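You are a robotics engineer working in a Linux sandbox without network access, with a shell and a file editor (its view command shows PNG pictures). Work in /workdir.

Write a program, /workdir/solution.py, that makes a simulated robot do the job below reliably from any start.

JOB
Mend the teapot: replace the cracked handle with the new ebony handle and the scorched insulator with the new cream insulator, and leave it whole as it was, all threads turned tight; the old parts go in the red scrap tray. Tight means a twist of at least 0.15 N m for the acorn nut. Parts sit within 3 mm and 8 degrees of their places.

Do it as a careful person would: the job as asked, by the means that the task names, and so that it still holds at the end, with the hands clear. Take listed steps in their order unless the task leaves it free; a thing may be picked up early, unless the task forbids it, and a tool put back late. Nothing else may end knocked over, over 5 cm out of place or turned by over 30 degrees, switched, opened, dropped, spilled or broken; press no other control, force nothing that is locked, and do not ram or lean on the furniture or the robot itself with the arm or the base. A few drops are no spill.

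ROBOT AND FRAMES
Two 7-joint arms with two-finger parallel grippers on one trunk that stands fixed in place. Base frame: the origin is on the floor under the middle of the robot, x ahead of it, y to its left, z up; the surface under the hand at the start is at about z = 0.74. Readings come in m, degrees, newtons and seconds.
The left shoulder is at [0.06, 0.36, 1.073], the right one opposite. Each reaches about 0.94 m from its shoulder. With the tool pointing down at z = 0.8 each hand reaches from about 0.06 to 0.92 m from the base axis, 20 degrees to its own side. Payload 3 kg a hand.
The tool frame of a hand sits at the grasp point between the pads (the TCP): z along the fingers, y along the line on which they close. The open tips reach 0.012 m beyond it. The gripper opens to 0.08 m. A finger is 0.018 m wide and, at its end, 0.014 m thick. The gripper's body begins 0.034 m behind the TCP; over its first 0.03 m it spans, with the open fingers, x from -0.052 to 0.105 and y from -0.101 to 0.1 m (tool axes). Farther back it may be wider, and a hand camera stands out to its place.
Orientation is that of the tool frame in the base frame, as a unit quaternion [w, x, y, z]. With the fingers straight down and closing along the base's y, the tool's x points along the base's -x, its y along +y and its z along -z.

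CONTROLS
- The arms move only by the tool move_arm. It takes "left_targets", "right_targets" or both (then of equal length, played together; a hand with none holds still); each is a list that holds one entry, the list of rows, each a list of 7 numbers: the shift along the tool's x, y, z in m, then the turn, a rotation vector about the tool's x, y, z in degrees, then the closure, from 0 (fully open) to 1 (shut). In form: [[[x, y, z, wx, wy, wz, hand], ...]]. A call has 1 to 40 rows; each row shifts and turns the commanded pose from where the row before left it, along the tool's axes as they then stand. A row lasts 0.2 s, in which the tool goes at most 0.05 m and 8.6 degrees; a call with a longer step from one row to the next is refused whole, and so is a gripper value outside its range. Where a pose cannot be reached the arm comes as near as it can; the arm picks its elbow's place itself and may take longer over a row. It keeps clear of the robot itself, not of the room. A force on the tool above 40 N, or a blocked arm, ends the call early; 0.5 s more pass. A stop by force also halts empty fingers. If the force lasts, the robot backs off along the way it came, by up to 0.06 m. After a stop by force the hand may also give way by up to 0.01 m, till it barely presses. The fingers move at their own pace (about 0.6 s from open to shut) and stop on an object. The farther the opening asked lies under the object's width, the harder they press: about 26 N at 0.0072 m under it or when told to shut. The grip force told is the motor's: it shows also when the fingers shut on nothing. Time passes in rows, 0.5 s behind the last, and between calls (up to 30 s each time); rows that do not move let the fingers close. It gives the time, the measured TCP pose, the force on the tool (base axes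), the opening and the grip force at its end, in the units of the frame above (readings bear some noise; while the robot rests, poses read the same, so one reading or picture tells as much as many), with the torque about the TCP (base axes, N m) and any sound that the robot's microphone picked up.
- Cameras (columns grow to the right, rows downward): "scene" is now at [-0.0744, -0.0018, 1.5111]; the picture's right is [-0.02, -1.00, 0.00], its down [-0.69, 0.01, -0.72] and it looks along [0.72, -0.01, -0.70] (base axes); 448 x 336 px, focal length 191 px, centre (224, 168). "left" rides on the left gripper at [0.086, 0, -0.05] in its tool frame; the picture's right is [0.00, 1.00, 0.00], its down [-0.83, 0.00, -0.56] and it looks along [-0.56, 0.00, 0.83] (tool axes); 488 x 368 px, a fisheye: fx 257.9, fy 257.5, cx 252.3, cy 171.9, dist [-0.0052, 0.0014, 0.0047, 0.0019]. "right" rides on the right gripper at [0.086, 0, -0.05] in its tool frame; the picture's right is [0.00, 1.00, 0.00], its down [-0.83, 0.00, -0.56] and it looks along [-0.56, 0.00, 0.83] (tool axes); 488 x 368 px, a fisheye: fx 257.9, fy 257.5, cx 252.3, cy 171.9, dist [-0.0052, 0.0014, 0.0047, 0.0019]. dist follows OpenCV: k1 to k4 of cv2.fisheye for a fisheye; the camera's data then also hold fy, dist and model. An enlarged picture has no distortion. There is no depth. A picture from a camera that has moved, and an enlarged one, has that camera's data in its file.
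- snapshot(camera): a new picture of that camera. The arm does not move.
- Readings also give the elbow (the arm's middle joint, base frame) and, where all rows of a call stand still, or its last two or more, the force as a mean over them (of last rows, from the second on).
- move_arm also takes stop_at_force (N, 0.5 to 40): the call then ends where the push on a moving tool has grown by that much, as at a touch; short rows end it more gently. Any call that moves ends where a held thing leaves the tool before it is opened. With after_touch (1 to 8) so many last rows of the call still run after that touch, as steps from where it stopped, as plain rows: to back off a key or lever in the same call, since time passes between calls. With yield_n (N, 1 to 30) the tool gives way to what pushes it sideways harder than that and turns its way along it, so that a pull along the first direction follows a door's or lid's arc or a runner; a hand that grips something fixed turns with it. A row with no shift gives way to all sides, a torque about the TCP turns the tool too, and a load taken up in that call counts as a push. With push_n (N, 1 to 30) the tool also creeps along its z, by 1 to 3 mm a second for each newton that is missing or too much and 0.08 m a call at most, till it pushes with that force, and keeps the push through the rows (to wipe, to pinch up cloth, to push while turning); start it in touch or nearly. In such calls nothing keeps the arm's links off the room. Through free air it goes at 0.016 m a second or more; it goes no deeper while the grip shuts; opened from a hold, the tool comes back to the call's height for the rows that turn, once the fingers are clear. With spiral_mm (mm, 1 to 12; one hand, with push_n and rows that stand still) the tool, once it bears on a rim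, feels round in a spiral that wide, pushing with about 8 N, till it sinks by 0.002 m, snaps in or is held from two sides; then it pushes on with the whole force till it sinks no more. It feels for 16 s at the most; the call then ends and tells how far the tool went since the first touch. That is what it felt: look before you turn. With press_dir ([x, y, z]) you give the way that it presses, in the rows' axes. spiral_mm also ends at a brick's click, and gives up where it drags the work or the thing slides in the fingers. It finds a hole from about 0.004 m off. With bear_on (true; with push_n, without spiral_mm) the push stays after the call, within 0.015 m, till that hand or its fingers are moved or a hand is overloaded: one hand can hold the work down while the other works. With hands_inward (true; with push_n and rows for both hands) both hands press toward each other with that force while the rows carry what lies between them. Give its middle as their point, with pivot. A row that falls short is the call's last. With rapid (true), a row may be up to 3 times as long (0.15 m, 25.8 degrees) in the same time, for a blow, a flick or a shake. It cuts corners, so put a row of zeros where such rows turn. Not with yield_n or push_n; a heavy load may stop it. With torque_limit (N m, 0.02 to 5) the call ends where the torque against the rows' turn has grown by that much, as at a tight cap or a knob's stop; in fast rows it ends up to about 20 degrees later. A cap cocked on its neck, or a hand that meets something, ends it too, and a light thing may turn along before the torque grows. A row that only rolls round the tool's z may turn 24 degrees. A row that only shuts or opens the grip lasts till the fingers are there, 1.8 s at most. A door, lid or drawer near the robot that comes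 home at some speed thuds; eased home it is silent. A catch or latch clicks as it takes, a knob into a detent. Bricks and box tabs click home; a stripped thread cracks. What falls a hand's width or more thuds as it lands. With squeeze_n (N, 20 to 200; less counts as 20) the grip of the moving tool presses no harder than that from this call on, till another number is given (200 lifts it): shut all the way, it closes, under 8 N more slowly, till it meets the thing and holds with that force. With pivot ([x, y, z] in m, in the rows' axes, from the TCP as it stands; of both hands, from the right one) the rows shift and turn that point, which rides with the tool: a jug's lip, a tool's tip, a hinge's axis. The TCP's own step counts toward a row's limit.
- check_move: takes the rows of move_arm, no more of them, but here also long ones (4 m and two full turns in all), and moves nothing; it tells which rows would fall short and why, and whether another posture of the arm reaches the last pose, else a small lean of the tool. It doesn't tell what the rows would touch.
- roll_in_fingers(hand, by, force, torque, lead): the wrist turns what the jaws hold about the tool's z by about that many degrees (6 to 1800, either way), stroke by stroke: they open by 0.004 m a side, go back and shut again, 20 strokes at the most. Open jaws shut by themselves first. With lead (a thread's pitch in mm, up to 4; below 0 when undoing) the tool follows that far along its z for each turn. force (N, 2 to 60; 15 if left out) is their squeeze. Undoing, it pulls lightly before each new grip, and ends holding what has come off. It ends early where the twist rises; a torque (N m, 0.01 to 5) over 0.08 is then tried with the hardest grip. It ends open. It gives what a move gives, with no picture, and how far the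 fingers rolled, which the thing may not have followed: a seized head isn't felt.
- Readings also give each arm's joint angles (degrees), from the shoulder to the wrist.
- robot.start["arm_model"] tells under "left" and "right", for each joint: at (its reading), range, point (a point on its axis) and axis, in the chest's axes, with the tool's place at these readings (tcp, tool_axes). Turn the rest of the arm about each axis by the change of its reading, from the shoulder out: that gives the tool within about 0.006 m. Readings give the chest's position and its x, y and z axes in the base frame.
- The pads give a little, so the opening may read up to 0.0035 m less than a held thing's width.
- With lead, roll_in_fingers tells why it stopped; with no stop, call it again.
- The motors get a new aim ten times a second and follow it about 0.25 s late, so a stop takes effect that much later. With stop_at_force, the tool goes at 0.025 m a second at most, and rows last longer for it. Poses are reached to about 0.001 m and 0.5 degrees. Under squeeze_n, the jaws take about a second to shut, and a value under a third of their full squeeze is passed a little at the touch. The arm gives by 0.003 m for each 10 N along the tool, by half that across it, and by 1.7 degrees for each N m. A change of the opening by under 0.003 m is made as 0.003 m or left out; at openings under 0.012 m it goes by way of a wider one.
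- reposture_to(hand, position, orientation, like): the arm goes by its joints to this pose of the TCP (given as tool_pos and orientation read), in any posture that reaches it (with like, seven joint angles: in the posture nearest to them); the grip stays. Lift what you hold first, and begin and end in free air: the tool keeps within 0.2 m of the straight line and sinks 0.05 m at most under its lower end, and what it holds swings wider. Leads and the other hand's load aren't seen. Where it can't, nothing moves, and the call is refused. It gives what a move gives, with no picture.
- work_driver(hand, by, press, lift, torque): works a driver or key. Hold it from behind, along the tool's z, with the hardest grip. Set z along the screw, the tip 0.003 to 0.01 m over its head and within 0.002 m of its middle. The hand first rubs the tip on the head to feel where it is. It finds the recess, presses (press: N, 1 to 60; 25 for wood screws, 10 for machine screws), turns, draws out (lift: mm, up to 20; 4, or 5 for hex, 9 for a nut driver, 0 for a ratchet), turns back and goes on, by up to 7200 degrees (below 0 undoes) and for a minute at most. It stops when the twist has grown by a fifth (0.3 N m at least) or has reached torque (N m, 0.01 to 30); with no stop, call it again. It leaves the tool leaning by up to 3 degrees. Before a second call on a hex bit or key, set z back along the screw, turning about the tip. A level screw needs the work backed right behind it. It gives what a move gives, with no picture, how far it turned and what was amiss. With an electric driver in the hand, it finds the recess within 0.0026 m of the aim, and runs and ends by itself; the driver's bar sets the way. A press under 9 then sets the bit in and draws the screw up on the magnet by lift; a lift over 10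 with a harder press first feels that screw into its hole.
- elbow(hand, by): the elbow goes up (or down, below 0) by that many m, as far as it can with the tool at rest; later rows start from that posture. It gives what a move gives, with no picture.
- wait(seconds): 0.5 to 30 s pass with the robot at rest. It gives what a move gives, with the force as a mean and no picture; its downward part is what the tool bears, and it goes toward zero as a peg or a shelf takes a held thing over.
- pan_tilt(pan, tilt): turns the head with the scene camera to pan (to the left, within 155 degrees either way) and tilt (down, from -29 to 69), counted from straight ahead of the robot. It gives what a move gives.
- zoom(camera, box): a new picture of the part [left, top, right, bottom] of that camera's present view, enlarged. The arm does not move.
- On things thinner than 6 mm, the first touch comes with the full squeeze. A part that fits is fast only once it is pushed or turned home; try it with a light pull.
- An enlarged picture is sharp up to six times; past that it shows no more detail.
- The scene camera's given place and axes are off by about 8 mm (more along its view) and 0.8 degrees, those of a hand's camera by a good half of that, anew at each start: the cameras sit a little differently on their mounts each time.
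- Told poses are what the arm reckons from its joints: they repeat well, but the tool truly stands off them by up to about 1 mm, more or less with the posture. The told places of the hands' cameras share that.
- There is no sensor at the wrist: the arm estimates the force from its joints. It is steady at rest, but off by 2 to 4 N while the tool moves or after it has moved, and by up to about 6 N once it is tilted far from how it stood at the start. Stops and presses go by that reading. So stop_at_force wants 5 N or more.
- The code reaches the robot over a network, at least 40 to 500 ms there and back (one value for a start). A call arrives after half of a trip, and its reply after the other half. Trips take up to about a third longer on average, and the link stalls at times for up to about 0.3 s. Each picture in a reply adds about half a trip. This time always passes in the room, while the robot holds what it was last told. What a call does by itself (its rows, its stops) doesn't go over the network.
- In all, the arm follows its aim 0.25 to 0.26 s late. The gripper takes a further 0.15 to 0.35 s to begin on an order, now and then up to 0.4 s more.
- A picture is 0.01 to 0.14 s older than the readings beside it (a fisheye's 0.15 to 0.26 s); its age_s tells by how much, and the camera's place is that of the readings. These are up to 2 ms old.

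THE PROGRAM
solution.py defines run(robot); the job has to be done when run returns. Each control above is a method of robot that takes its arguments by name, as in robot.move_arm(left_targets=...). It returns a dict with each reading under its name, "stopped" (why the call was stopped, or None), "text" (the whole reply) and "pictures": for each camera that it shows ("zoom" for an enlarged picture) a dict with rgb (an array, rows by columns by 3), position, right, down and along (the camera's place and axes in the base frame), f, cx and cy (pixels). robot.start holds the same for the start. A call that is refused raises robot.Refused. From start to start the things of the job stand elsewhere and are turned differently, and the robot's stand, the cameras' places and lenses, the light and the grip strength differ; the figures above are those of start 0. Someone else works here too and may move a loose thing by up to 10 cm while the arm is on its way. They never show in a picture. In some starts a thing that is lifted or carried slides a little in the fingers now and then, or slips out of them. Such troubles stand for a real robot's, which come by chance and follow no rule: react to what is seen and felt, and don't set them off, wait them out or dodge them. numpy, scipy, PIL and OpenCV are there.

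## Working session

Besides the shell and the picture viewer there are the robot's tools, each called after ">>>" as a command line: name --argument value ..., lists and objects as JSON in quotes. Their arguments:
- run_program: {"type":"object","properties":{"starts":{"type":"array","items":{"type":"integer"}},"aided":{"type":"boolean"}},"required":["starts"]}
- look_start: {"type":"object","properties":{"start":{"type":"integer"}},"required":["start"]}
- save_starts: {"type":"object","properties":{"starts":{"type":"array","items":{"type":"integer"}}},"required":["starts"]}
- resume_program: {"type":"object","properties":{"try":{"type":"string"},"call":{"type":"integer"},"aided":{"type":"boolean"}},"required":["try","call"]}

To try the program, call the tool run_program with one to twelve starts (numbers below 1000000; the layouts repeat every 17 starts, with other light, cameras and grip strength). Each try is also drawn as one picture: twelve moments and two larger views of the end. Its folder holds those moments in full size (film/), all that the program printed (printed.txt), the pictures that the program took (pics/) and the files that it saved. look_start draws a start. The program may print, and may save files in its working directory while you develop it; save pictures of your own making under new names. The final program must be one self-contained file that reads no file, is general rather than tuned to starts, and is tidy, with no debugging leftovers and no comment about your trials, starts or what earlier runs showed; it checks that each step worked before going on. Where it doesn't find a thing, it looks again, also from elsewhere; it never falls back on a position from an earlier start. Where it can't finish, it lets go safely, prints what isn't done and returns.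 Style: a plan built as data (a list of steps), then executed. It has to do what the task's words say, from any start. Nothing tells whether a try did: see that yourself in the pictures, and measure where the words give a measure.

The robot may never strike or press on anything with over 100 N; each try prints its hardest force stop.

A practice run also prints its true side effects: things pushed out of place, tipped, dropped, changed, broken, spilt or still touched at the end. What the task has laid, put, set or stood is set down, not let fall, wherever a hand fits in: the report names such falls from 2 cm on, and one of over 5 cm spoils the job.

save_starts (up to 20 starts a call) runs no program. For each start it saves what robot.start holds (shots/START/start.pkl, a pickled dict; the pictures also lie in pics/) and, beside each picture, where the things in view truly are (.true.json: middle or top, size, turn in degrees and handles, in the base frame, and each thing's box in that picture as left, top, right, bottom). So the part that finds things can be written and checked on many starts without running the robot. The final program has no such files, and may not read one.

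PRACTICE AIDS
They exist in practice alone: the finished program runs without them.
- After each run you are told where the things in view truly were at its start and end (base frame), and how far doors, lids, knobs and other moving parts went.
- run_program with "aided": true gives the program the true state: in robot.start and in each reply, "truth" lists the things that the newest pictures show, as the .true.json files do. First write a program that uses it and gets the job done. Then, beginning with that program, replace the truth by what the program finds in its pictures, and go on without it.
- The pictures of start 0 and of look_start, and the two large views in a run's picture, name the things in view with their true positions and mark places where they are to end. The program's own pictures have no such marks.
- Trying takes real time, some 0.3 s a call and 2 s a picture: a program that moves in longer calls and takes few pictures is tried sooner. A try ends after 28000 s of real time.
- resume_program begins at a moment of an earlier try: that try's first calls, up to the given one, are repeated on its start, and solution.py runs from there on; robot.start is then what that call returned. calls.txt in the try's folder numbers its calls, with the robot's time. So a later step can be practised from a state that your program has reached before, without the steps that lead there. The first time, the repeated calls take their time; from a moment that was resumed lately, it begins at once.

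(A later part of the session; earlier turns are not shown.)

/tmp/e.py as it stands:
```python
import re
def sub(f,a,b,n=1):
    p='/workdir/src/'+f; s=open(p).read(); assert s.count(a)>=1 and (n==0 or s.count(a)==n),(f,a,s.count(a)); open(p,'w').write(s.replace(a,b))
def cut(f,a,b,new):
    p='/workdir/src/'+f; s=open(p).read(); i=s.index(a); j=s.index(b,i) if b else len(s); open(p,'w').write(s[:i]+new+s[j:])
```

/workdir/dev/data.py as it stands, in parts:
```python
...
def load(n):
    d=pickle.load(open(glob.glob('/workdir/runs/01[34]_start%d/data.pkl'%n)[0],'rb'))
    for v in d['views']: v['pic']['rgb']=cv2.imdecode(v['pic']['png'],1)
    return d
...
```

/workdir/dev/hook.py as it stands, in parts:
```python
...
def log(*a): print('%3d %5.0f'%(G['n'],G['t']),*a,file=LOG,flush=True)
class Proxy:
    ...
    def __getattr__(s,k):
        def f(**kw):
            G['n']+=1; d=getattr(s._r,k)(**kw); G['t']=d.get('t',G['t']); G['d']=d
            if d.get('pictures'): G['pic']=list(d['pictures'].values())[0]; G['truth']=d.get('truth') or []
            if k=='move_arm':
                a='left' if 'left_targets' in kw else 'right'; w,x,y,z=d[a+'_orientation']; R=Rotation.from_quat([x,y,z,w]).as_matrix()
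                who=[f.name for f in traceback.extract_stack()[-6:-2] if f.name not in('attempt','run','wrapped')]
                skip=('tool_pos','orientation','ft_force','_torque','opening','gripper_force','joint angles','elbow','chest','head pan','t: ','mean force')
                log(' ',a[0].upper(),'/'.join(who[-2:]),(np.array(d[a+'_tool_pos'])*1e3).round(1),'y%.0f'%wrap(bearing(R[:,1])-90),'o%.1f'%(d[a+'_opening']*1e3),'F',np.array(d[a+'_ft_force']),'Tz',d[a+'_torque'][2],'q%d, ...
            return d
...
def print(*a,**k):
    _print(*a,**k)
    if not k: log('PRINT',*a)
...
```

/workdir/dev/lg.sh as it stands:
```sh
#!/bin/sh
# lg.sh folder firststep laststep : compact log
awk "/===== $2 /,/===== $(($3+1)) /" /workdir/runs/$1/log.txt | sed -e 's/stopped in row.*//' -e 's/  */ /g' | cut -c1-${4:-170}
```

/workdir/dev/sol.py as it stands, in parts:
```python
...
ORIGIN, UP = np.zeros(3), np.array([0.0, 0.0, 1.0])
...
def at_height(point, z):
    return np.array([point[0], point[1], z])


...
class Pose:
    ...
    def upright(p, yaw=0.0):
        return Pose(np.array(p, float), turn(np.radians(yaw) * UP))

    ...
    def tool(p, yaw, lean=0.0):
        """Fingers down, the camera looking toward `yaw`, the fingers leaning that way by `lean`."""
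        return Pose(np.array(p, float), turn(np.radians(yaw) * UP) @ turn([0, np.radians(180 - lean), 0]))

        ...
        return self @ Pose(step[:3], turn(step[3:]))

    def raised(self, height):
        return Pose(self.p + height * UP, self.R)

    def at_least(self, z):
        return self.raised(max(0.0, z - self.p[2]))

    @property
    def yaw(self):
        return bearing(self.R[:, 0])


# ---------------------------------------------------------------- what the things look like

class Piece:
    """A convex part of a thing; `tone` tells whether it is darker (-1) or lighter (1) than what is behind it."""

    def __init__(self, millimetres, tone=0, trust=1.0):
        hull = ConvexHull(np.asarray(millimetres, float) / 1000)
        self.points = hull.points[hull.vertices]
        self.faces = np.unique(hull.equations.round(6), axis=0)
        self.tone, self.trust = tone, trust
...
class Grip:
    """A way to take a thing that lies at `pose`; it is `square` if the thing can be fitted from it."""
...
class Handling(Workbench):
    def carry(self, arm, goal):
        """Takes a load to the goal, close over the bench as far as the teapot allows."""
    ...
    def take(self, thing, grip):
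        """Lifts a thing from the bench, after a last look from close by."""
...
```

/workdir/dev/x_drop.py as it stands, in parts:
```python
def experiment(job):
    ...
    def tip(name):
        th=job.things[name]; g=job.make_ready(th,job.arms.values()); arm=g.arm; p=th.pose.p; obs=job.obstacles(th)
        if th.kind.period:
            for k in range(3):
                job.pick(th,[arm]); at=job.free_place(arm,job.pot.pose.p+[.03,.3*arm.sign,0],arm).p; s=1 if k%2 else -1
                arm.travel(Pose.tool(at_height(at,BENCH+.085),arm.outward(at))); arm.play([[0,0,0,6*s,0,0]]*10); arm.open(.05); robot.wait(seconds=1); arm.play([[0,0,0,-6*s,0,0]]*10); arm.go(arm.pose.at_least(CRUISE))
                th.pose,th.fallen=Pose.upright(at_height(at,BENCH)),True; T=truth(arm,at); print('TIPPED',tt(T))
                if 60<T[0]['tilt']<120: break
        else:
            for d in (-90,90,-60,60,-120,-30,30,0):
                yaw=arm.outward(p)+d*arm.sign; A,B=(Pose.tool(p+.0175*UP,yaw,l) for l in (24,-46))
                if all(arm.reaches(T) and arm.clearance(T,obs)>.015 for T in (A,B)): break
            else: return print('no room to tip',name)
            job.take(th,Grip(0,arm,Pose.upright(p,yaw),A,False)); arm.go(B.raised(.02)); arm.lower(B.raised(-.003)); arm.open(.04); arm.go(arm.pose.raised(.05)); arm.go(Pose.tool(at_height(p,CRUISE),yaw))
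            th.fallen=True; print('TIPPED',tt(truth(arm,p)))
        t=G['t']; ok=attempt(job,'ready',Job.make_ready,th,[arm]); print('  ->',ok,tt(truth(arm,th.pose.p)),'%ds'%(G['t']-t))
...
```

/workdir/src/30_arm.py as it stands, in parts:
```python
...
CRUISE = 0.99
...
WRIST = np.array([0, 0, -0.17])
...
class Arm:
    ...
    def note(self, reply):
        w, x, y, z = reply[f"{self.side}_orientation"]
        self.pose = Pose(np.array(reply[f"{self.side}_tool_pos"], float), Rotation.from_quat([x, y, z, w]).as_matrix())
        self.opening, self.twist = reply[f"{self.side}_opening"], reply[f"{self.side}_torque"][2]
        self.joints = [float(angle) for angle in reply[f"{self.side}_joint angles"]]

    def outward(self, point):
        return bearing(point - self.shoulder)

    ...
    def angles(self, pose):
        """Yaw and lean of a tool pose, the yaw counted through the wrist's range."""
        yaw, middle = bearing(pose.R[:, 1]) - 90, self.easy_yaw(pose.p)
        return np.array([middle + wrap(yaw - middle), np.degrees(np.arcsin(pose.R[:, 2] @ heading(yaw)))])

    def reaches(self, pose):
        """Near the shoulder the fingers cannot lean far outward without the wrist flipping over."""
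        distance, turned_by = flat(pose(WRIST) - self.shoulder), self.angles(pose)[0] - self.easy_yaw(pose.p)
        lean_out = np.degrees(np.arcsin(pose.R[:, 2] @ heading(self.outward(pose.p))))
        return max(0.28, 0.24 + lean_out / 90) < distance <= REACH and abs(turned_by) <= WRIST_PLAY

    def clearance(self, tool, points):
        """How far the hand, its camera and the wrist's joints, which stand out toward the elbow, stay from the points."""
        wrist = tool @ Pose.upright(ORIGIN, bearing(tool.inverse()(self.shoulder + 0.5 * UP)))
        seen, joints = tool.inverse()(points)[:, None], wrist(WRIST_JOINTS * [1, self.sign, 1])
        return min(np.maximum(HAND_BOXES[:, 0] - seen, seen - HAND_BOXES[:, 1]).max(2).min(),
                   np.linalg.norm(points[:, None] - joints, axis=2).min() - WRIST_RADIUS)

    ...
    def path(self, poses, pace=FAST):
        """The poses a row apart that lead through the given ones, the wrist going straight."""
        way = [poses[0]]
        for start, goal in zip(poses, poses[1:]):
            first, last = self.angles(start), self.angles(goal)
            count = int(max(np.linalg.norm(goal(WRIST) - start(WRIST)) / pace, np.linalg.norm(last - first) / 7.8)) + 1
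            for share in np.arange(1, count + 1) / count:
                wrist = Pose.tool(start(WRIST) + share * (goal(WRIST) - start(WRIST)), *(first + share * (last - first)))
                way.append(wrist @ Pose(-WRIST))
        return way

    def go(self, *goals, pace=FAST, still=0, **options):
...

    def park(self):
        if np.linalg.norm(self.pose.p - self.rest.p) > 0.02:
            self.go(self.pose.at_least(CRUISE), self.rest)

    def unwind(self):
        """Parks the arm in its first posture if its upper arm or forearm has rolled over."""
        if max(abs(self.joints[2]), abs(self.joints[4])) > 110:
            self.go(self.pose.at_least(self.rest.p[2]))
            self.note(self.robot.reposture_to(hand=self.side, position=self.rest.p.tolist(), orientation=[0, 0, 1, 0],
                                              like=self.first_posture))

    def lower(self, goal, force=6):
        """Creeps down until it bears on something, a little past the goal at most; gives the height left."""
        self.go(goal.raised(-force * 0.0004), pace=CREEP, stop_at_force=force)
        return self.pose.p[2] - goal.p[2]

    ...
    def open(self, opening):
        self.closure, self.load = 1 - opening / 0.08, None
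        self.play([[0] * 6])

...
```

>>> run_program --starts '[27]' --aided true

```text
start 27: the program crashed; ended at 422 s after 212 calls; force stops 1, the hardest at 58 N; side effects: pot ring l is still touched; picture: runs/025_start27/film.png
truly, at the start (base frame, m): silver teapot middle [0.578, 0.149, 0.822], turned -80.0 degrees; cream insulator middle [0.419, 0.256, 0.745], turned 172.0 degrees; cream insulator middle [0.591, 0.081, 0.873], turned -80.0 degrees; ebony handle middle [0.687, 0.388, 0.748], turned 91.0 degrees; acorn nut middle [0.575, 0.167, 0.906], turned -80.0 degrees; acorn nut middle [0.591, 0.081, 0.906], turned -80.0 degrees; cracked handle middle [0.583, 0.124, 0.887], turned -80.0 degrees; scorched insulator middle [0.575, 0.167, 0.873], turned -80.0 degrees; pot scrap top [0.6, -0.09, 0.744], turned -93.0 degrees; red scrap tray middle [0.6, -0.09, 0.752], turned -93.0 degrees
truly, at the end (base frame, m): silver teapot middle [0.577, 0.149, 0.822], turned -78.0 degrees; cream insulator middle [0.424, 0.265, 1.112], turned -178.0 degrees; cream insulator middle [0.592, 0.081, 0.873], turned -78.0 degrees; ebony handle middle [0.687, 0.388, 0.748], turned 91.0 degrees; acorn nut middle [0.501, 0.33, 0.751], turned 61.0 degrees; acorn nut middle [0.497, -0.045, 0.751], turned -34.0 degrees; cracked handle middle [0.583, 0.124, 0.887], turned -78.0 degrees; scorched insulator middle [0.574, 0.167, 0.873], turned -78.0 degrees; pot scrap top [0.6, -0.09, 0.744], turned -93.0 degrees
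eback (most recent call last):
  File "solution.py", line 1557, in experiment
    try: tip(name)
         ~~~^^^^^^
  File "solution.py", line 1548, in tip
    job.take(th,Grip(0,arm,Pose.upright(p,yaw),A,False)); arm.go(B.raised(.02)); arm.lower(B.raised(-.003)); arm.open(.04); arm.go(arm.pose.raised(.05)); arm.go(Pose.tool(at_height(p,CRUISE),yaw))
                                                          ~~~~~~^^^^^^^^^^^^^^^
  File "solution.py", line 604, in go
    return self.play(rows + [[0] * 6] * still, **options)
           ~~~~~~~~~^^^^^^^^^^^^^^^^^^^^^^^^^^^^^^^^^^^^^
  File "solution.py", line 581, in play
    raise Trouble(f"the {self.side} arm was stopped: {reply['stopped']}")
<run_path>.Trouble: the left arm was stopped: stopped in row 7 (left hand): the force on the tool passed its limit at 58 N (the readings are from after the stop); the commanded pose is now the measured one

During handling of the above exception, another exception occurred:

Traceback (most recent call last):
  File "solution.py", line 1513, in run
    if 'experiment' in globals(): return experiment(job)
                                         ~~~~~~~~~~^^^^^
  File "solution.py", line 1558, in experiment
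    except (Trouble,robot.Refused) as e: print('setup',e); job.back_off()
                                                           ~~~~~~~~~~~~^^
  File "solution.py", line 1524, in bo
    _bo(s)
    ~~~^^^
  File "solution.py", line 1370, in back_off
    arm.unwind()
    ~~~~~~~~~~^^
  File "solution.py", line 626, in unwind
    self.note(self.robot.reposture_to(hand=self.side, position=self.rest.p.tolist(), orientation=[0, 0, 1, 0],
              ~~~~~~~~~~~~~~~~~~~~~~~^^^^^^^^^^^^^^^^^^^^^^^^^^^^^^^^^^^^^^^^^^^^^^^^^^^^^^^^^^^^^^^^^^^^^^^^^
  File "solution.py", line 1442, in f
    G['n']+=1; d=getattr(s._r,k)(**kw); G['t']=d.get('t',G['t']); G['d']=d
                 ~~~~~~~~~~~~~~~^^^^^^
Refused: it found no way there; nothing moved
```

```bash
cd /workdir; dev/lg.sh 025_start27 20 40 210 | grep -v " T "; grep -o " [LR] .* q[-0-9,]*" runs/025_start27/log.txt | head -175 | sed 's/^ \([LR]\).* q/\1,/' | python3 -c "
import sys,numpy as np
R=[l.strip().split(',') for l in sys.stdin]
for s in 'LR':
    a=np.array([r[1:] for r in R if r[0]==s],float); print(s,a.min(0),a.max(0))"
```

```text
185 362 ===== 20 left nut
186 370 R park/go [ 408.1 -579.7 1121.9] y-0 o39.9 F [ 0. 0.1 -0.7] Tz -0.09 q127,-36,81,0
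187 372 L travel/go [461.4 332.2 989.4] y-4 o44.5 F [ 0.9 -0.8 -0.6] Tz -0.28 q47,25,51,-18
188 374 L arrive/go [460.9 332.6 990.4] y-4 o44.5 F [ 2.1 0.1 -0.9] Tz -0.21 q46,25,50,-19
189 374 SPOT left nut [29] [501.6 329.5 740. ] yaw 0.0
189 374 BEST_GRIP left awk 2 [-4. 0.] sq True
189 374 PRINT no room to tip left nut
189 374 ===== 21 right nut
190 377 L park/go [ 409.7 578.9 1121.2] y0 o44.5 F [ 3.3 0.7 -0.4] Tz -0.17 q22,11,69,-41
191 382 R travel/go [464.4 -69.6 988.7] y36 o39.9 F [ 0.5 0.8 -2.7] Tz -0.13 q133,-2,48,1
192 384 R arrive/go [464. -67. 989.7] y36 o39.9 F [ 0.1 0.7 -2. ] Tz -0.15 q134,-3,48,2
193 384 SPOT right nut [30] [499.2 -43.7 740. ] yaw 0.0
193 384 BEST_GRIP right awk 3 [16. 0.] sq True
193 384 PRINT no room to tip right nut
193 384 ===== 22 new insulator
194 388 R park/go [ 409.3 -580.5 1119.2] y0 o39.9 F [-0.1 0.5 0.1] Tz -0.02 q126,-36,80,0
195 391 L travel/go [380.1 267.5 991.2] y-16 o44.5 F [1.1 0.4 1. ] Tz -0.05 q46,36,59,-28
196 392 L arrive/go [381.2 267.5 989.8] y-16 o44.5 F [ 1.3 -0.1 0.7] Tz -0.01 q46,36,58,-27
197 392 SPOT new insulator [31] [419.3 256.1 740. ] yaw 0.0
197 392 BEST_GRIP left awk 2 [-16. 0.] sq True
198 396 L travel/go [419.4 255.9 989.9] y-106 o44.5 F [ 2.5 -0.3 -1.3] Tz -0.33 q20,37,58,-124
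199 400 L arrive/go [417.5 256.3 802.3] y-106 o44.5 F [ 4.5 -1.1 -0.9] Tz -0.27 q21,50,26,-141
200 400 FIT take [32] [419.3 256.5 740. ] yaw -106.1 q0.93
201 402 L grasp/go [419.2 256.6 775.6] y-106 o44.5 F [ 2.4 -1.6 -0.6] Tz -0.21 q22,53,21,-146
202 404 L grasp/go [419.1 256.6 757.6] y-106 o44.5 F [ 2. -1.2 0.1] Tz -0.21 q23,55,19,-149
203 405 L grasp/shut [419.2 256.5 757.8] y-106 o20.4 F [ 2.2 -1.2 0.2] Tz -0.22 q23,55,19,-149
204 406 L take/go [418.4 256.4 777.6] y-106 o20.4 F [ 3.1 -1.1 0.2] Tz -0.3 q22,52,22,-144
205 408 L tip/go [421.5 261.2 754.8] y-106 o20.1 F [ 1.1 0.8 -1.1] Tz 0.09 q-32,16,5,-92 STOP 
205 408 PRINT setup the left arm was stopped: 
205 408 TROUBLE
208 410 R unwind/go [ 409.7 -581.3 1120. ] y-0 o39.9 F [ 2.9 0.8 -1.5] Tz -0.15 q127,-37,80,0
210 420 L back_off/go [422.2 260. 947.5] y-106 o20.1 F [-0.1 1.5 -0.6] Tz -0.17 q-125,15,41,-97
211 421 L unwind/go [ 422.2 259.4 1120.3] y-106 o20.1 F [ 1.5 0.5 -0.6] Tz -0.05 q-133,22,74,-112
L [-133.  -54.    5. -155.] [ 76.  83.  74. 109.]
R [ -22.  -55.   35. -189.] [139.  80.  81. 109.]
```

```bash
cd /workdir; for s in R L; do grep " $s " runs/025_start27/log.txt | awk '{n=$1; w=$4; match($0,/\[[^]]*\]/); p=substr($0,RSTART,RLENGTH); match($0,/ y[-0-9]*/); y=substr($0,RSTART,RLENGTH); match($0,/q[-0-9,]*/); q=substr($0,RSTART+1,RLENGTH-1); split(q,a,","); if((a[1]-l)^2>64){print n,w,p,y,q; l=a[1]}}' | sed 's/  */ /g'; echo; done
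```

```text
2 park/go [ 409.8 -579.9 1119.6] y-0 -22,-10,69,-22
18 travel/go [ 552.4 97.7 1077. ] y43 17,-7,71,4
25 calibrate/go [581.2 125.2 955.8] y178 39,-27,64,-120
27 travel/go [ 557.4 -108.2 989.3] y27 20,-3,50,2
30 park/go [ 409.9 -578.4 1121.4] y0 -12,-5,68,-27
46 steadied/go [606.3 7.3 913.8] y100 0,77,60,-131
54 steadied/go [ 412. -579.3 1120.1] y-0 -11,-5,68,-26
104 travel/go [591. 81.3 990. ] y-29 26,-15,62,77
107 arrive/go [590.8 79.9 950. ] y50 40,-27,60,4
110 grasp/go [592.3 81.3 926.9] y11 31,-22,57,41
117 spin/roll [591. 80.8 910.2] y-59 20,-14,53,107
120 spin/roll [591.9 80.4 910.4] y-131 63,-54,68,-161
124 spin/roll [591.6 81.3 911.1] y-61 19,-14,53,109
126 spin/roll [591.6 80.7 912. ] y-130 63,-53,68,-162
128 spin/roll [591.5 80.6 911.9] y-61 20,-14,53,108
131 spin/roll [591.6 81.5 912.2] y-130 64,-54,69,-162
133 spin/roll [592. 81.3 913. ] y-61 20,-14,54,109
136 spin/roll [591.9 81.4 912.2] y-130 63,-54,68,-162
138 spin/roll [592.2 82. 913.1] y-61 20,-15,53,109
141 spin/roll [590.4 80.7 913.6] y-130 64,-54,69,-162
143 spin/roll [591.5 80.9 914. ] y-61 19,-14,53,108
145 spin/roll [590.7 80.3 914.6] y-130 64,-55,69,-161
147 spin/roll [591.2 79.8 915.2] y-61 20,-14,54,108
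150 spin/roll [590.7 82.2 915. ] y-130 64,-54,69,-162
152 spin/roll [591.7 82. 916.2] y-14 29,-21,55,65
155 spin/roll [590.5 81.4 916.1] y-177 58,-48,65,-117
157 spin/roll [591.3 81.4 915.8] y48 39,-29,58,8
159 spin/roll [591.1 81.4 915.9] y120 50,-40,61,-58
170 back_off/go [ 484.2 -110.6 949.5] y120 86,-19,43,-75
171 travel/go [ 449.7 -130.9 989.5] y30 125,-17,49,13
180 travel/go [499.8 -41.8 990.2] y136 136,6,50,-104
186 park/go [ 408.1 -579.7 1121.9] y-0 127,-36,81,0

1 park/go [ 410.6 579.6 1120. ] y-0 -18,-9,68,-24
8 travel/go [ 538.6 154.5 1077.7] y-23 10,1,61,0
13 calibrate/go [584.5 126.3 955.9] y-69 19,-5,47,-41
15 calibrate/go [583.3 127.1 955.2] y-159 28,-9,47,-128
17 park/go [ 409.1 580.7 1118.2] y0 10,5,68,-36
31 travel/go [382.7 272. 989.7] y-15 34,25,53,-19
40 arrive/go [575.2 167.9 948.7] y-30 52,-16,46,2
43 grasp/go [574.9 167.4 927. ] y10 43,-15,42,41
50 spin/roll [574.8 166.9 909.4] y150 75,-54,58,-154
52 spin/roll [574.9 167. 910.4] y79 32,-13,40,108
56 spin/roll [575.2 167.9 910.9] y149 75,-54,58,-154
59 spin/roll [574.2 165.7 911.3] y80 32,-12,40,109
61 spin/roll [575. 166.2 911.7] y149 75,-54,58,-155
64 spin/roll [574.3 168.3 912.2] y80 32,-12,40,109
66 spin/roll [574.4 167.3 912.6] y149 75,-54,58,-154
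68 spin/roll [574.3 168. 913.4] y80 30,-12,40,108
70 spin/roll [574.8 167.3 913.8] y149 75,-53,58,-155
73 spin/roll [574.1 167. 913.5] y79 32,-12,40,108
75 spin/roll [574.1 167.2 914.2] y149 75,-53,57,-155
78 spin/roll [574.8 166.6 914.4] y80 30,-11,40,108
80 spin/roll [575. 167.1 915.5] y149 76,-53,57,-155
83 spin/roll [574.8 166.9 914.4] y79 30,-11,40,108
85 spin/roll [574.4 167.3 915. ] y-164 70,-44,52,-113
87 spin/roll [574.6 166.8 915.4] y33 37,-14,41,63
89 spin/roll [574.7 166.8 916. ] y-102 60,-31,46,-59
91 spin/roll [574.8 166.6 916.2] y-29 47,-20,43,5
98 carry/go [499.9 330.2 795.4] y-29 32,-34,19,0
100 lower/go [500.8 329.6 755.2] y-29 22,-43,15,6
102 set_down/go [500.4 330.2 795.1] y-29 31,-34,19,0
187 travel/go [461.4 332.2 989.4] y-4 47,25,51,-18
190 park/go [ 409.7 578.9 1121.2] y0 22,11,69,-41
195 travel/go [380.1 267.5 991.2] y-16 46,36,59,-28
198 travel/go [419.4 255.9 989.9] y-106 20,37,58,-124
205 tip/go [421.5 261.2 754.8] y-106 -32,16,5,-92
210 back_off/go [422.2 260. 947.5] y-106 -125,15,41,-97
```

```bash
cd /workdir && PYTHONPATH=dev python3 - <<'E'
from e import *
cut('30_arm.py','    def park','    def lower','''    @property
    def wound_up(self):
        return max(abs(self.joints[2]), abs(self.joints[4])) > 110

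    def park(self):
        """Takes the arm aside, and back to its first posture if its upper arm or forearm has rolled over."""
        if np.linalg.norm(self.pose.p - self.rest.p) > 0.02:
            self.go(self.pose.at_least(CRUISE), self.rest)
            if self.wound_up:
                with suppress(self.robot.Refused):
                    self.note(self.robot.reposture_to(hand=self.side, position=self.rest.p.tolist(),
                                                      orientation=[0, 0, 1, 0], like=self.first_posture))

''')
sub('30_arm.py','''                way.append(wrist @ Pose(-WRIST))
''','''                way.append(Pose(at_height(wrist(-WRIST), start.p[2] + share * (goal.p[2] - start.p[2])), wrist.R))
''')
sub('30_arm.py','the wrist going straight."""','the wrist going straight as seen from above."""')
sub('48_job.py','''            arm.unwind()
''','''            if arm.wound_up:
                arm.park()
''')
p='/workdir/dev/hook.py'; s=open(p).read()
s=s.replace("""'q%d,%d,%d,%d'%tuple(np.array(d[a+'_joint angles'])[[2,4,5,6]])""","""'q%d,%d,%d,%d,%d,%d,%d'%tuple(d[a+'_joint angles']),'e%.2f'%d[a+'_elbow'][2]""")
s=s.replace("""            if k=='move_arm':""","""            if k=='reposture_to': log('REPOSTURE',kw['hand'],d[kw['hand']+'_joint angles'])
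            if k=='move_arm':""")
open(p,'w').write(s)
p='/workdir/dev/x_drop.py'; s=open(p).read()
i=s.index("            for d in (-90"); j=s.index("            th.fallen=True; print")
s=s[:i]+"""            A,B=(next((T for d in (-90,90,-60,60,-120,-30,30,0,-150,-180) for T in [Pose.tool(p+.0175*UP,arm.outward(p)+d*arm.sign,l)] if arm.reaches(T) and arm.clearance(T,obs)>.015),None) for l in (24,-46))
            if not(A and B): return print('no room to tip',name)
            job.take(th,Grip(0,arm,Pose.upright(p,arm.angles(A)[0]),A,False)); job.carry(arm,B.raised(.015)); arm.lower(B.raised(-.003)); arm.open(.04); arm.go(arm.pose.at_least(CRUISE),Pose.tool(at_height(p,CRUISE),arm.outward(p)))
"""+s[j:]
open(p,'w').write(s)
E
python3 - <<'E'
import json,glob
S={}
for f in glob.glob('/workdir/shots/*/pics/*.true.json'):
    d=json.load(open(f))
    for t in (d if isinstance(d,list) else d['things']):
        if t.get('centre') and t.get('size'): S.setdefault(t['name'],[]).append((t['centre'][2]+t['size'][2]/2,t['centre'][0],t['centre'][1]))
import numpy as np
for k,v in S.items(): v=np.array(v); print(k,v.min(0).round(2),v.max(0).round(2))
E
dev/build.sh; python3 dev/dry.py 4 16 9; python3 dev/mk.py tries=4 extra=dev/x_drop.py
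```

```text
silver teapot [ 0.9   0.5  -0.06] [0.9  0.73 0.25]
cream insulator [ 0.75  0.42 -0.12] [0.88 0.88 0.42]
ebony handle [0.76 0.45 0.19] [0.76 0.92 0.52]
acorn nut [ 0.92  0.49 -0.12] [0.92 0.75 0.26]
cracked handle [ 0.9   0.51 -0.08] [0.9  0.72 0.23]
scorched insulator [ 0.88  0.49 -0.04] [0.88 0.75 0.26]
red scrap tray [ 0.76  0.6  -0.29] [ 0.76  0.75 -0.09]
4 home 711,-11/37 W660,-52/90 F640,189 F640,-270 Gl60! F780,189 Gl4 Gl5 Gl3 Gr3 back 0 t806
16 home 697,229/135 W552,163/90 F560,429 F520,-30 Gr4 Gl56! F762,405 Gl4 Gl3 Gr3 back 0 t815
9 home 608,65/130 W564,43/90(3s) F480,209 F500,-210 Gl2 Gl3 Gl2 Gr2 back 0 t760
```

>>> run_program --starts '[32,21,19,13,9]' --aided true

```text
start 32: the program ran to its end; ended at 2408 s after 1340 calls; force stops 0; side effects: none; picture: runs/026_start32/film.png
truly, at the start (base frame, m): silver teapot middle [0.705, 0.151, 0.822], turned -121.0 degrees; cream insulator middle [0.81, -0.028, 0.745], turned -143.0 degrees; cream insulator middle [0.67, 0.092, 0.873], turned -121.0 degrees; ebony handle middle [0.854, 0.374, 0.748], turned 177.0 degrees; acorn nut middle [0.715, 0.167, 0.906], turned -121.0 degrees; acorn nut middle [0.67, 0.092, 0.906], turned -121.0 degrees; cracked handle middle [0.692, 0.13, 0.887], turned -121.0 degrees; scorched insulator middle [0.715, 0.167, 0.873], turned -121.0 degrees; pot scrap top [0.8, -0.24, 0.744], turned -93.0 degrees; red scrap tray middle [0.8, -0.24, 0.752], turned -93.0 degrees
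truly, at the end (base frame, m): silver teapot middle [0.661, 0.13, 0.822], turned -88.0 degrees; cream insulator middle [0.66, 0.149, 0.873], turned 176.0 degrees; cream insulator middle [0.664, 0.061, 0.873], turned -87.0 degrees; ebony handle middle [0.799, 0.529, 0.751], turned 103.0 degrees; acorn nut middle [0.698, 0.303, 0.751], turned 52.0 degrees; acorn nut middle [0.654, -0.192, 0.751], turned -63.0 degrees; cracked handle middle [0.817, -0.243, 0.752], turned -93.0 degrees; scorched insulator middle [0.774, -0.266, 0.749], turned -110.0 degrees; pot scrap top [0.8, -0.24, 0.744], turned -93.0 degrees; gilt nozzle middle [0.81, 0.63, 0.751], turned -90.0 degrees; red candle middle [0.895, 0.65, 0.785], turned -90.0 degrees; candle cup middle [0.725, 0.63, 0.758], turned -90.0 degrees; gilt nozzle middle [0.81, 0.705, 0.751], turned -90.0 degrees; red candle middle [0.895, 0.705, 0.785], turned -90.0 degrees; drip pan middle [0.635, 0.62, 0.745], turned -90.0 degrees; drip pan middle [0.635, 0.71, 0.745], turned -90.0 degrees
setup the left nut is no longer where it was seen
setup the right nut has left the fingers
no room to tip new insulator
TIPPED ebony 714,477,751 167/90
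ready: the ebony handle has left the fingers
ready: the ebony handle cannot be got at
ready: the ebony handle cannot be got at
ready: the ebony handle cannot be got at
  -> False ebony 797,529,751 103/90 851s
lay the cracked handle in the tray: the teapot has shifted
fit the ebony handle: the ebony handle cannot be got at
fit the ebony handle: the ebony handle cannot be got at
fit the ebony handle: the ebony handle cannot be got at
fit the ebony handle: the ebony handle cannot be got at
FAILED 14

start 21: the program crashed; ended at 807 s after 379 calls; force stops 0; side effects: none; picture: runs/026_start21/film.png
truly, at the start (base frame, m): silver teapot middle [0.731, 0.005, 0.822], turned -143.0 degrees; cream insulator middle [0.883, 0.093, 0.745], turned 171.0 degrees; cream insulator middle [0.676, -0.037, 0.873], turned -143.0 degrees; ebony handle middle [0.727, 0.354, 0.748], turned 108.0 degrees; acorn nut middle [0.746, 0.016, 0.906], turned -143.0 degrees; acorn nut middle [0.676, -0.037, 0.906], turned -143.0 degrees; cracked handle middle [0.711, -0.011, 0.887], turned -143.0 degrees; scorched insulator middle [0.746, 0.016, 0.873], turned -143.0 degrees; pot scrap top [0.8, -0.24, 0.744], turned -93.0 degrees; red scrap tray middle [0.8, -0.24, 0.752], turned -93.0 degrees
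truly, at the end (base frame, m): 
setup the left nut has left the fingers
no room to tip right nut
TIPPED cream 811,252,750 143/90
  -> True  249s
TIPPED 
Traceback (most recent call last):
  File "solution.py", line 1517, in run
    if 'experiment' in globals(): return experiment(job)
                                         ~~~~~~~~~~^^^^^
  File "solution.py", line 1559, in experiment
    try: tip(name)
         ~~~^^^^^^
  File "solution.py", line 1546, in tip
    if 60<T[0]['tilt']<120: break
          ~^^^
IndexError: list index out of range

start 19: the program ran to its end; ended at 1635 s after 835 calls; force stops 0; side effects: none; picture: runs/026_start19/film.png
truly, at the start (base frame, m): silver teapot middle [0.71, 0.094, 0.822], turned -101.0 degrees; cream insulator middle [0.79, -0.059, 0.745], turned -45.0 degrees; ebony handle middle [0.726, 0.339, 0.748], turned 100.0 degrees; acorn nut middle [0.714, 0.112, 0.906], turned -101.0 degrees; acorn nut middle [0.696, 0.026, 0.906], turned -101.0 degrees; cracked handle middle [0.705, 0.069, 0.887], turned -101.0 degrees; pot scrap top [0.75, -0.24, 0.744], turned -93.0 degrees; red scrap tray middle [0.75, -0.24, 0.752], turned -93.0 degrees
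truly, at the end (base frame, m): silver teapot middle [0.71, 0.095, 0.822], turned -102.0 degrees; cream insulator middle [0.714, 0.113, 0.873], turned -81.0 degrees; cream insulator middle [0.696, 0.027, 0.873], turned -101.0 degrees; ebony handle middle [0.705, 0.07, 0.887], turned 78.0 degrees; acorn nut middle [0.713, 0.113, 0.906], turned 9.0 degrees; acorn nut middle [0.695, 0.027, 0.906], turned 39.0 degrees; cracked handle middle [0.771, -0.242, 0.752], turned -94.0 degrees; scorched insulator middle [0.726, -0.27, 0.749], turned -93.0 degrees; pot scrap top [0.75, -0.24, 0.744], turned -93.0 degrees; drip pan middle [0.585, 0.62, 0.745], turned -90.0 degrees; drip pan middle [0.585, 0.71, 0.745], turned -90.0 degrees
take off the left nut: the left nut has left the fingers
TIPPED acorn 609,362,751 64/139
ready: the left nut has left the fingers
  -> True acorn 581,250,751 -176/0 106s
TIPPED acorn 596,-115,751 18/139
  -> True acorn 593,-127,751 -19/0 184s
no room to tip new insulator
TIPPED ebony 617,400,748 -177/0
TIPPED ebony 654,377,748 180/0
TIPPED ebony 654,444,748 -166/180
  -> True ebony 654,444,748 -166/180 24s
The left nut holds against 0.41 N m.
The right nut holds against 0.36 N m.

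start 13: the program ran to its end; ended at 422 s after 232 calls; force stops 0; side effects: pot body is still touched; picture: runs/026_start13/film.png
truly, at the start (base frame, m): silver teapot middle [0.497, 0.067, 0.822], turned -54.0 degrees; cream insulator middle [0.645, 0.093, 0.745], turned 41.0 degrees; cream insulator middle [0.538, 0.011, 0.873], turned -54.0 degrees; ebony handle middle [0.449, 0.303, 0.748], turned 7.0 degrees; acorn nut middle [0.486, 0.082, 0.906], turned -54.0 degrees; acorn nut middle [0.538, 0.011, 0.906], turned -54.0 degrees; cracked handle middle [0.512, 0.046, 0.887], turned -54.0 degrees; scorched insulator middle [0.486, 0.082, 0.873], turned -54.0 degrees; pot scrap top [0.6, -0.24, 0.744], turned -93.0 degrees; red scrap tray middle [0.6, -0.24, 0.752], turned -93.0 degrees
truly, at the end (base frame, m): silver teapot middle [0.513, -0.007, 0.822], turned -86.0 degrees; cream insulator middle [0.645, 0.093, 0.745], turned 41.0 degrees; cream insulator middle [0.517, -0.075, 0.873], turned -86.0 degrees; ebony handle middle [0.449, 0.303, 0.748], turned 7.0 degrees; acorn nut middle [0.479, 0.19, 0.751], turned 45.0 degrees; acorn nut middle [0.9, -0.28, 0.752], turned 151.0 degrees; cracked handle middle [0.514, -0.032, 0.887], turned -86.0 degrees; scorched insulator middle [0.511, 0.011, 0.873], turned -85.0 degrees; pot scrap top [0.6, -0.24, 0.744], turned -93.0 degrees; red scrap tray middle [0.6, -0.24, 0.752], turned -93.0 degrees; drip pan middle [0.435, 0.62, 0.745], turned -90.0 degrees; candle cup middle [0.525, 0.63, 0.758], turned -90.0 degrees; drip pan middle [0.435, 0.71, 0.745], turned -90.0 degrees; candle cup middle [0.525, 0.705, 0.758], turned -90.0 degrees; gilt nozzle middle [0.61, 0.63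, 0.751], turned -90.0 degrees; teapot leaflet middle [0.856, 0.177, 0.873], turned -93.0 degrees
take off the right nut: the right fingers shut on 0 mm, not on 24 mm
take off the right nut: the right fingers shut on 0 mm, not on 24 mm
take off the right nut: the right fingers shut on 0 mm, not on 24 mm
take off the right nut: the right fingers shut on 0 mm, not on 24 mm
FAILED 10

start 9: the program ran to its end; ended at 3294 s after 1695 calls; force stops 0; side effects: none; picture: runs/026_start9/film.png
truly, at the start (base frame, m): silver teapot middle [0.592, 0.084, 0.822], turned -50.0 degrees; cream insulator middle [0.442, 0.134, 0.745], turned -105.0 degrees; cream insulator middle [0.637, 0.032, 0.873], turned -50.0 degrees; ebony handle middle [0.581, 0.299, 0.748], turned 8.0 degrees; acorn nut middle [0.58, 0.099, 0.906], turned -50.0 degrees; acorn nut middle [0.637, 0.032, 0.906], turned -50.0 degrees; cracked handle middle [0.608, 0.065, 0.887], turned -50.0 degrees; scorched insulator middle [0.58, 0.099, 0.873], turned -50.0 degrees; pot scrap top [0.65, -0.19, 0.744], turned -93.0 degrees; red scrap tray middle [0.65, -0.19, 0.752], turned -93.0 degrees
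truly, at the end (base frame, m): silver teapot middle [0.612, 0.082, 0.822], turned -88.0 degrees; cream insulator middle [0.611, 0.099, 0.873], turned -178.0 degrees; cream insulator middle [0.614, 0.013, 0.873], turned -88.0 degrees; ebony handle middle [0.701, 0.33, 0.751], turned -93.0 degrees; acorn nut middle [0.52, 0.21, 0.751], turned 44.0 degrees; acorn nut middle [0.5, -0.211, 0.751], turned 45.0 degrees; cracked handle middle [0.665, -0.191, 0.752], turned -94.0 degrees; scorched insulator middle [0.622, -0.219, 0.749], turned -93.0 degrees; pot scrap top [0.65, -0.19, 0.744], turned -93.0 degrees; teapot leaflet middle [0.933, 0.086, 0.873], turned -89.0 degrees; gilt nozzle middle [0.66, 0.68, 0.751], turned -90.0 degrees; red candle middle [0.745, 0.7, 0.785], turned -90.0 degrees; candle cup middle [0.575, 0.68, 0.758], turned -90.0 degrees; drip pan middle [0.485, 0.67, 0.745], turned -90.0 degrees; red candle middle [0.745, 0.755, 0.785], turned -90.0 degrees; gilt nozzle middle [0.66, 0.755, 0.751], turned -90.0 degrees
no room to tip left nut
no room to tip right nut
TIPPED cream 445,139,750 148/90
  -> True cream 463,211,745 160/0 96s
TIPPED ebony 659,398,748 -2/0
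TIPPED ebony 646,345,748 10/0
TIPPED ebony 641,311,751 6/90
ready: the fingers met something on their way to the ebony handle
ready: the ebony handle cannot be got at
ready: the ebony handle cannot be got at
ready: the ebony handle cannot be got at
  -> False ebony 702,331,751 87/90 1032s
fit the ebony handle: the ebony handle cannot be got at
fit the ebony handle: the ebony handle cannot be got at
fit the ebony handle: the ebony handle cannot be got at
fit the ebony handle: the ebony handle cannot be got at
FAILED 14
```

```bash
cd /workdir; dev/lg.sh 026_start13 8 8 190 | grep -v " T " | cut -c1-170; dev/lg.sh 026_start13 10 10 230 | head -64
```

```text
 50 88 ===== 8 stand the teapot where both hands can work
 50 88 WORK_PLACE [516. -28. 740.] yaw 90.0
 51 96 L travel/go [511.3 46.2 987.6] y60 o56.1 F [-0.3 0.1 0.4] Tz -0.12 q-24,12,60,123,-14,51,104 e1.37
 52 98 L arrive/go [511.3 46.3 949. ] y60 o56.1 F [ 0.3 1. -0.4] Tz -0.04 q-20,16,56,125,-19,46,108 e1.36
 54 101 L arrive/go [511.5 46. 948.8] y-20 o56.1 F [-0.9 0.3 0. ] Tz -0.29 q-33,27,71,124,-33,51,38 e1.34
 55 101 FIT sight_pot [23, 24] [512.3 46.3 740. ] yaw 126.4 q0.80
 56 103 L grasp_on_pot/go [512.3 46.6 949.4] y-54 o56.1 F [ 0.7 -0.5 -0.6] Tz -0.13 q-36,33,75,123,-40,55,8 e1.33
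 57 105 L grasp/go [512. 45.9 907. ] y-54 o43.9 F [-0.7 0.9 -0.9] Tz -0.07 q-31,36,68,124,-44,50,11 e1.31
 58 106 L grasp/go [512.4 46.4 888.2] y-54 o43.9 F [-0.4 0.8 0.2] Tz -0.2 q-29,38,66,123,-47,50,12 e1.30
 59 108 L grasp/shut [512.3 46.2 888.3] y-54 o21.8 F [-0.2 0.6 -0.5] Tz -0.23 q-29,38,66,123,-47,50,12 e1.30
 60 110 L move_pot/go [515.4 -28.3 895.9] y-90 o21.8 F [ 0.8 0.2 -8.3] Tz -0.02 q-19,47,66,112,-53,58,-16 e1.26
 61 112 L move_pot/go [516.2 -28. 888.5] y-90 o21.8 F [ 1.1 0.2 -3.8] Tz -0.08 q-18,47,66,112,-53,57,-16 e1.26
 62 114 L move_pot/open [516.3 -28. 888.7] y-90 o44.5 F [ 1.5 -0.4 0.1] Tz -0.02 q-18,47,66,112,-53,57,-16 e1.26
 63 116 L move_pot/go [516.3 -27.8 946.4] y-90 o44.5 F [1. 0. 0.6] Tz -0.34 q-22,43,71,111,-47,62,-19 e1.28
 64 118 L travel/go [ 485.4 -1.6 1078.6] y-40 o44.5 F [ 2.6 1.3 -1.7] Tz -0.21 q-41,23,90,114,-25,67,18 e1.36
 65 119 L arrive/go [ 486.1 -1.9 1077.6] y-40 o44.5 F [ 0.4 -0.2 -1.4] Tz -0.15 q-41,23,89,114,-26,67,18 e1.36
 66 119 SPOT teapot [25] [516.8 -27.6 740. ] yaw 90.0
 66 119 ===== 9 take off the left nut
131 245 ===== 10 take off the right nut
132 248 L park/go [ 409. 579.8 1119.9] y0 o36.0 F [-0.3 -0.7 -1. ] Tz -0.23 q-139,54,124,134,-41,85,4 e1.30
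133 254 REPOSTURE left [1.8, -29.5, -29.5, 136.9, -15.0, 70.2, -19.1]
134 258 R travel/go [521.8 -73.2 991. ] y-36 o56.4 F [-0.3 -0.7 0.3] Tz -0.11 q-9,6,41,125,-5,50,72 e1.38
135 261 R arrive/go [521.4 -73.1 948.7] y-36 o56.4 F [-0.1 -0.2 0.4] Tz -0.09 q-10,11,42,127,-11,44,76 e1.37
137 264 R arrive/go [522.7 -72.9 949. ] y43 o56.4 F [-1. -0.8 -0.3] Tz -0.06 q-21,14,53,126,-16,46,0 e1.37
138 264 FIT sight_pot [30, 31] [518.6 -28.9 739.8] yaw 93.3 q0.82
138 264 T cream 521,-73,873 -87/0; acorn 521,-73,906 -87/0; crack 519,-29,887 -87/0; scorc 517,15,873 -87/0
139 266 R grasp_on_pot/go [521.1 -72.8 948.4] y3 o56.4 F [-0.2 -2. 1.1] Tz 0.13 q-14,12,47,127,-12,45,37 e1.37
140 267 R grasp/go [521.1 -72.6 927.1] y4 o44.5 F [-0.6 -0.5 -0.9] Tz -0.07 q-13,15,45,127,-16,42,39 e1.36
141 269 R grasp/go [521.4 -73. 910.2] y4 o44.5 F [ 0.5 -1.1 2. ] Tz 0.02 q-11,17,43,127,-18,40,41 e1.36
142 270 R grasp/shut [521.3 -72.7 910.4] y4 o24.1 F [0.2 0.1 1.8] Tz 0.05 q-11,17,43,127,-18,40,41 e1.36
143 275 L steadied/go [511.6 87.3 914.7] y-87 o48.3 F [ 0.8 -7. 0.5] Tz -0.06 q119,-58,-101,144,22,7,-105 e1.23
144 279 L steadied/go [515.9 35.7 885.5] y-86 o48.3 F [ 2.2 -6.2 -0.5] Tz -0.16 q131,-63,-106,139,21,1,-105 e1.20
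145 280 L steadied/shut [516. 35.7 885.6] y-86 o21.8 F [ 2.4 -6.4 -0.3] Tz -0.12 q131,-63,-106,139,21,1,-105 e1.20
146 281 R spin/open [521.5 -73. 910.4] y4 o34.3 F [-0.2 -1. 2.1] Tz -0.13 q-11,17,43,127,-18,40,41 e1.36
147 283 R spin/roll [521.5 -72.7 910.3] y-67 o34.3 F [ 0.4 -2.3 0.7] Tz -0.06 q-1,15,33,128,-12,39,108 e1.36
148 283 R spin/go [521.8 -73.2 909.1] y-67 o34.3 F [ 0. -1.9 1.1] Tz -0.02 q-1,15,33,128,-13,39,108 e1.36
149 284 R spin/shut [521.8 -73.3 909.1] y-67 o24.1 F [-0.2 -2.3 1.1] Tz -0.06 q-1,15,33,128,-13,39,108 e1.36
150 288 R spin/roll [521.7 -73.7 910.4] y-139 o24.1 F [ 1.2 -1.7 -0.3] Tz -0.04 q-40,45,76,124,-55,57,-152 e1.28
151 289 L steadied/open [515.8 35.5 884.7] y-86 o44.5 F [ 1.6 -5.6 -0.2] Tz -0.16 q131,-63,-106,139,21,1,-105 e1.19
152 294 L steadied/go [ 411. 579.2 1120.5] y0 o44.5 F [0.9 1.2 1.2] Tz -0.02 q0,-29,-27,137,-13,69,-20 e1.38
153 295 R spin/open [521.4 -73.4 910.1] y-139 o34.3 F [-0.1 -0.9 0.1] Tz -0.02 q-40,45,76,124,-55,58,-152 e1.28
154 298 R spin/roll [521.1 -72.8 910.7] y-69 o34.3 F [ 0. -1.5 -0.3] Tz -0.05 q0,14,31,128,-11,39,108 e1.36
155 300 R spin/shut [521.2 -72.8 910.9] y-68 o24.1 F [ 0.2 -1.6 0.5] Tz -0.01 q0,14,32,128,-11,39,107 e1.36
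156 303 R spin/roll [521.6 -73.6 911.9] y-138 o24.1 F [-1.8 -4.3 -0.2] Tz -0.13 q-40,45,77,124,-55,58,-154 e1.28
157 304 R spin/open [521.7 -72.4 911.8] y-138 o34.3 F [-0.7 -1.7 0. ] Tz 0.03 q-40,45,76,124,-54,58,-154 e1.28
158 307 R spin/roll [521.6 -73.6 911.6] y-69 o34.3 F [-0.8 -2.1 -0.2] Tz -0.08 q-2,15,34,128,-12,40,109 e1.36
159 308 R spin/go [521.4 -72.2 911.6] y-68 o34.3 F [-1.2 -1.3 0.5] Tz -0.19 q-2,15,34,127,-12,40,108 e1.36
160 309 R spin/shut [521.6 -72.2 911.6] y-68 o24.1 F [-0.4 -1.4 0.8] Tz 0.02 q-2,15,34,128,-12,40,109 e1.36
161 313 R spin/roll [521.6 -72.6 912.5] y-138 o24.1 F [-0.2 -2. 0.6] Tz -0.15 q-40,45,77,124,-55,58,-154 e1.28
162 314 R spin/open [521.5 -72.5 912.5] y-138 o34.3 F [ 0.1 -0.6 0.5] Tz -0.17 q-40,45,77,124,-55,57,-154 e1.28
163 317 R spin/roll [521.8 -72.4 912.7] y-69 o34.3 F [ 0. -0.4 1.2] Tz -0.23 q0,14,32,128,-12,39,109 e1.36
164 318 R spin/go [520.3 -72.1 911.6] y-68 o34.3 F [0.5 0. 1.6] Tz -0.13 q0,14,32,128,-12,39,108 e1.36
165 319 R spin/shut [520.6 -72.9 911.7] y-68 o24.1 F [ 1.8 -2.3 0.9] Tz -0.12 q-1,14,32,128,-12,40,108 e1.36
166 322 R spin/roll [520.7 -72.6 912.8] y-138 o24.1 F [ 1.2 -3.6 0.8] Tz 0.01 q-40,45,76,124,-54,57,-154 e1.28
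167 324 R spin/open [520.7 -72.5 912.8] y-138 o34.3 F [ 0.9 -1. 0.3] Tz -0.03 q-40,45,76,124,-54,57,-154 e1.28
168 327 R spin/roll [520.2 -72.6 912.4] y-69 o34.3 F [-0.7 -0.8 0.2] Tz -0.03 q-1,14,33,128,-12,40,109 e1.36
169 328 R spin/go [521.5 -72.6 912.5] y-68 o34.3 F [-0.6 -1.4 -0.2] Tz 0.08 q-1,14,33,128,-12,40,108 e1.36
170 329 R spin/shut [521.7 -72.7 912.4] y-68 o24.1 F [ 0.3 -1.8 -0.4] Tz 0.05 q-1,14,33,128,-12,40,108 e1.36
171 332 R spin/roll [521.6 -72.9 913.5] y-138 o24.1 F [ 1.2 -1.5 -0.8] Tz -0.15 q-40,44,76,124,-53,57,-154 e1.29
172 333 R spin/open [520.9 -72.8 914. ] y-138 o34.3 F [1.6 0. 1.1] Tz -0.18 q-40,44,76,124,-53,57,-154 e1.28
173 337 R spin/roll [521.7 -72.6 914.2] y-68 o34.3 F [-0.6 -0.9 0.8] Tz 0.01 q0,14,32,128,-11,40,108 e1.36
174 337 R spin/go [520.5 -72.9 913. ] y-68 o34.3 F [-0.3 -1.4 0.8] Tz -0.11 q0,14,32,128,-11,39,108 e1.36
175 339 R spin/shut [520.8 -73.1 913. ] y-68 o24.1 F [ 0.3 -2.4 0.7] Tz -0.17 q0,14,32,127,-11,40,107 e1.36
176 342 R spin/roll [521. -73.6 914.1] y-138 o24.1 F [-0.9 -3.6 1.5] Tz -0.1 q-40,45,77,124,-54,58,-154 e1.28
177 343 R spin/open [520.9 -73.3 914.2] y-138 o34.0 F [-0.2 -1.2 0.8] Tz -0.07 q-40,45,77,124,-54,58,-154 e1.28
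178 346 R spin/roll [520.6 -73.2 914.5] y-68 o34.0 F [ 0.5 -0.9 0. ] Tz -0.06 q0,14,32,128,-11,40,107 e1.36
179 347 R spin/shut [520.7 -73.4 914.4] y-68 o24.1 F [ 0.6 -1.3 0. ] Tz 0.04 q0,14,32,128,-11,40,107 e1.36
180 351 R spin/roll [521. -73.7 915.3] y-138 o23.8 F [ 1.1 -2.2 -0.1] Tz -0.19 q-40,44,77,124,-53,58,-154 e1.28
181 352 R spin/open [520.9 -72.9 915.7] y-138 o34.0 F [-0.3 -1.6 -0.1] Tz 0.08 q-41,45,77,124,-53,58,-154 e1.28
182 355 R spin/roll [521. -73.7 915.7] y-22 o34.0 F [ 0.5 -0.7 1.7] Tz -0.02 q-8,15,40,127,-14,41,64 e1.36
183 356 R spin/go [520.9 -72.3 915.5] y-21 o34.0 F [ 0.1 -0.5 1.6] Tz -0.19 q-8,15,40,127,-15,41,63 e1.36
184 357 R spin/shut [520.5 -72.2 914.3] y-21 o24.1 F [-0.2 0.1 1.7] Tz -0.17 q-8,16,40,127,-15,41,63 e1.36
185 360 R spin/roll [520.8 -72.6 916.9] y175 o24.1 F [-0.3 0.1 -0.4] Tz -0.06 q-37,36,72,125,-45,52,-112 e1.31
186 362 R spin/open [520.6 -72.2 916.1] y175 o34.3 F [0.2 0.4 0.1] Tz -0.04 q-37,36,72,125,-45,52,-112 e1.31
187 364 R spin/roll [520.4 -71.8 915.7] y40 o34.3 F [ 0.7 -1.3 0.8] Tz -0.18 q-18,18,50,127,-21,42,6 e1.35
188 364 R spin/go [521.9 -74. 915.6] y41 o34.3 F [ 0.1 -0.7 1.7] Tz -0.25 q-17,18,50,127,-21,42,6 e1.35 heard: thud
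189 366 R spin/shut [522. -74.3 916. ] y41 o0.0 F [-0.7 -2.8 3.2] Tz -0.06 q-17,18,50,127,-21,42,6 e1.35
190 367 R spin/shut [521.9 -73.9 916.1] y41 o0.0 F [-1. -1.8 3.1] Tz -0.07 q-17,18,50,127,-21,42,5 e1.35
190 367 PRINT take off the right nut: the right fingers shut on 0 mm, not on 24 mm
190 367 TROUBLE
191 367 T cream 645,93,745 41/0; cream 517,-76,873 -86/0; ebony 449,303,748 7/0; acorn 479,190,751 45/0; acorn 900,-280,752 151/90; crack 514,-32,887 -86/0; scorc 511,11,873 -85/0
192 367 T cream 645,93,745 41/0; cream 517,-76,873 -86/0; ebony 449,303,748 7/0; acorn 479,190,751 45/0; acorn 900,-280,752 151/90; crack 514,-32,887 -86/0; scorc 511,11,873 -85/0
```

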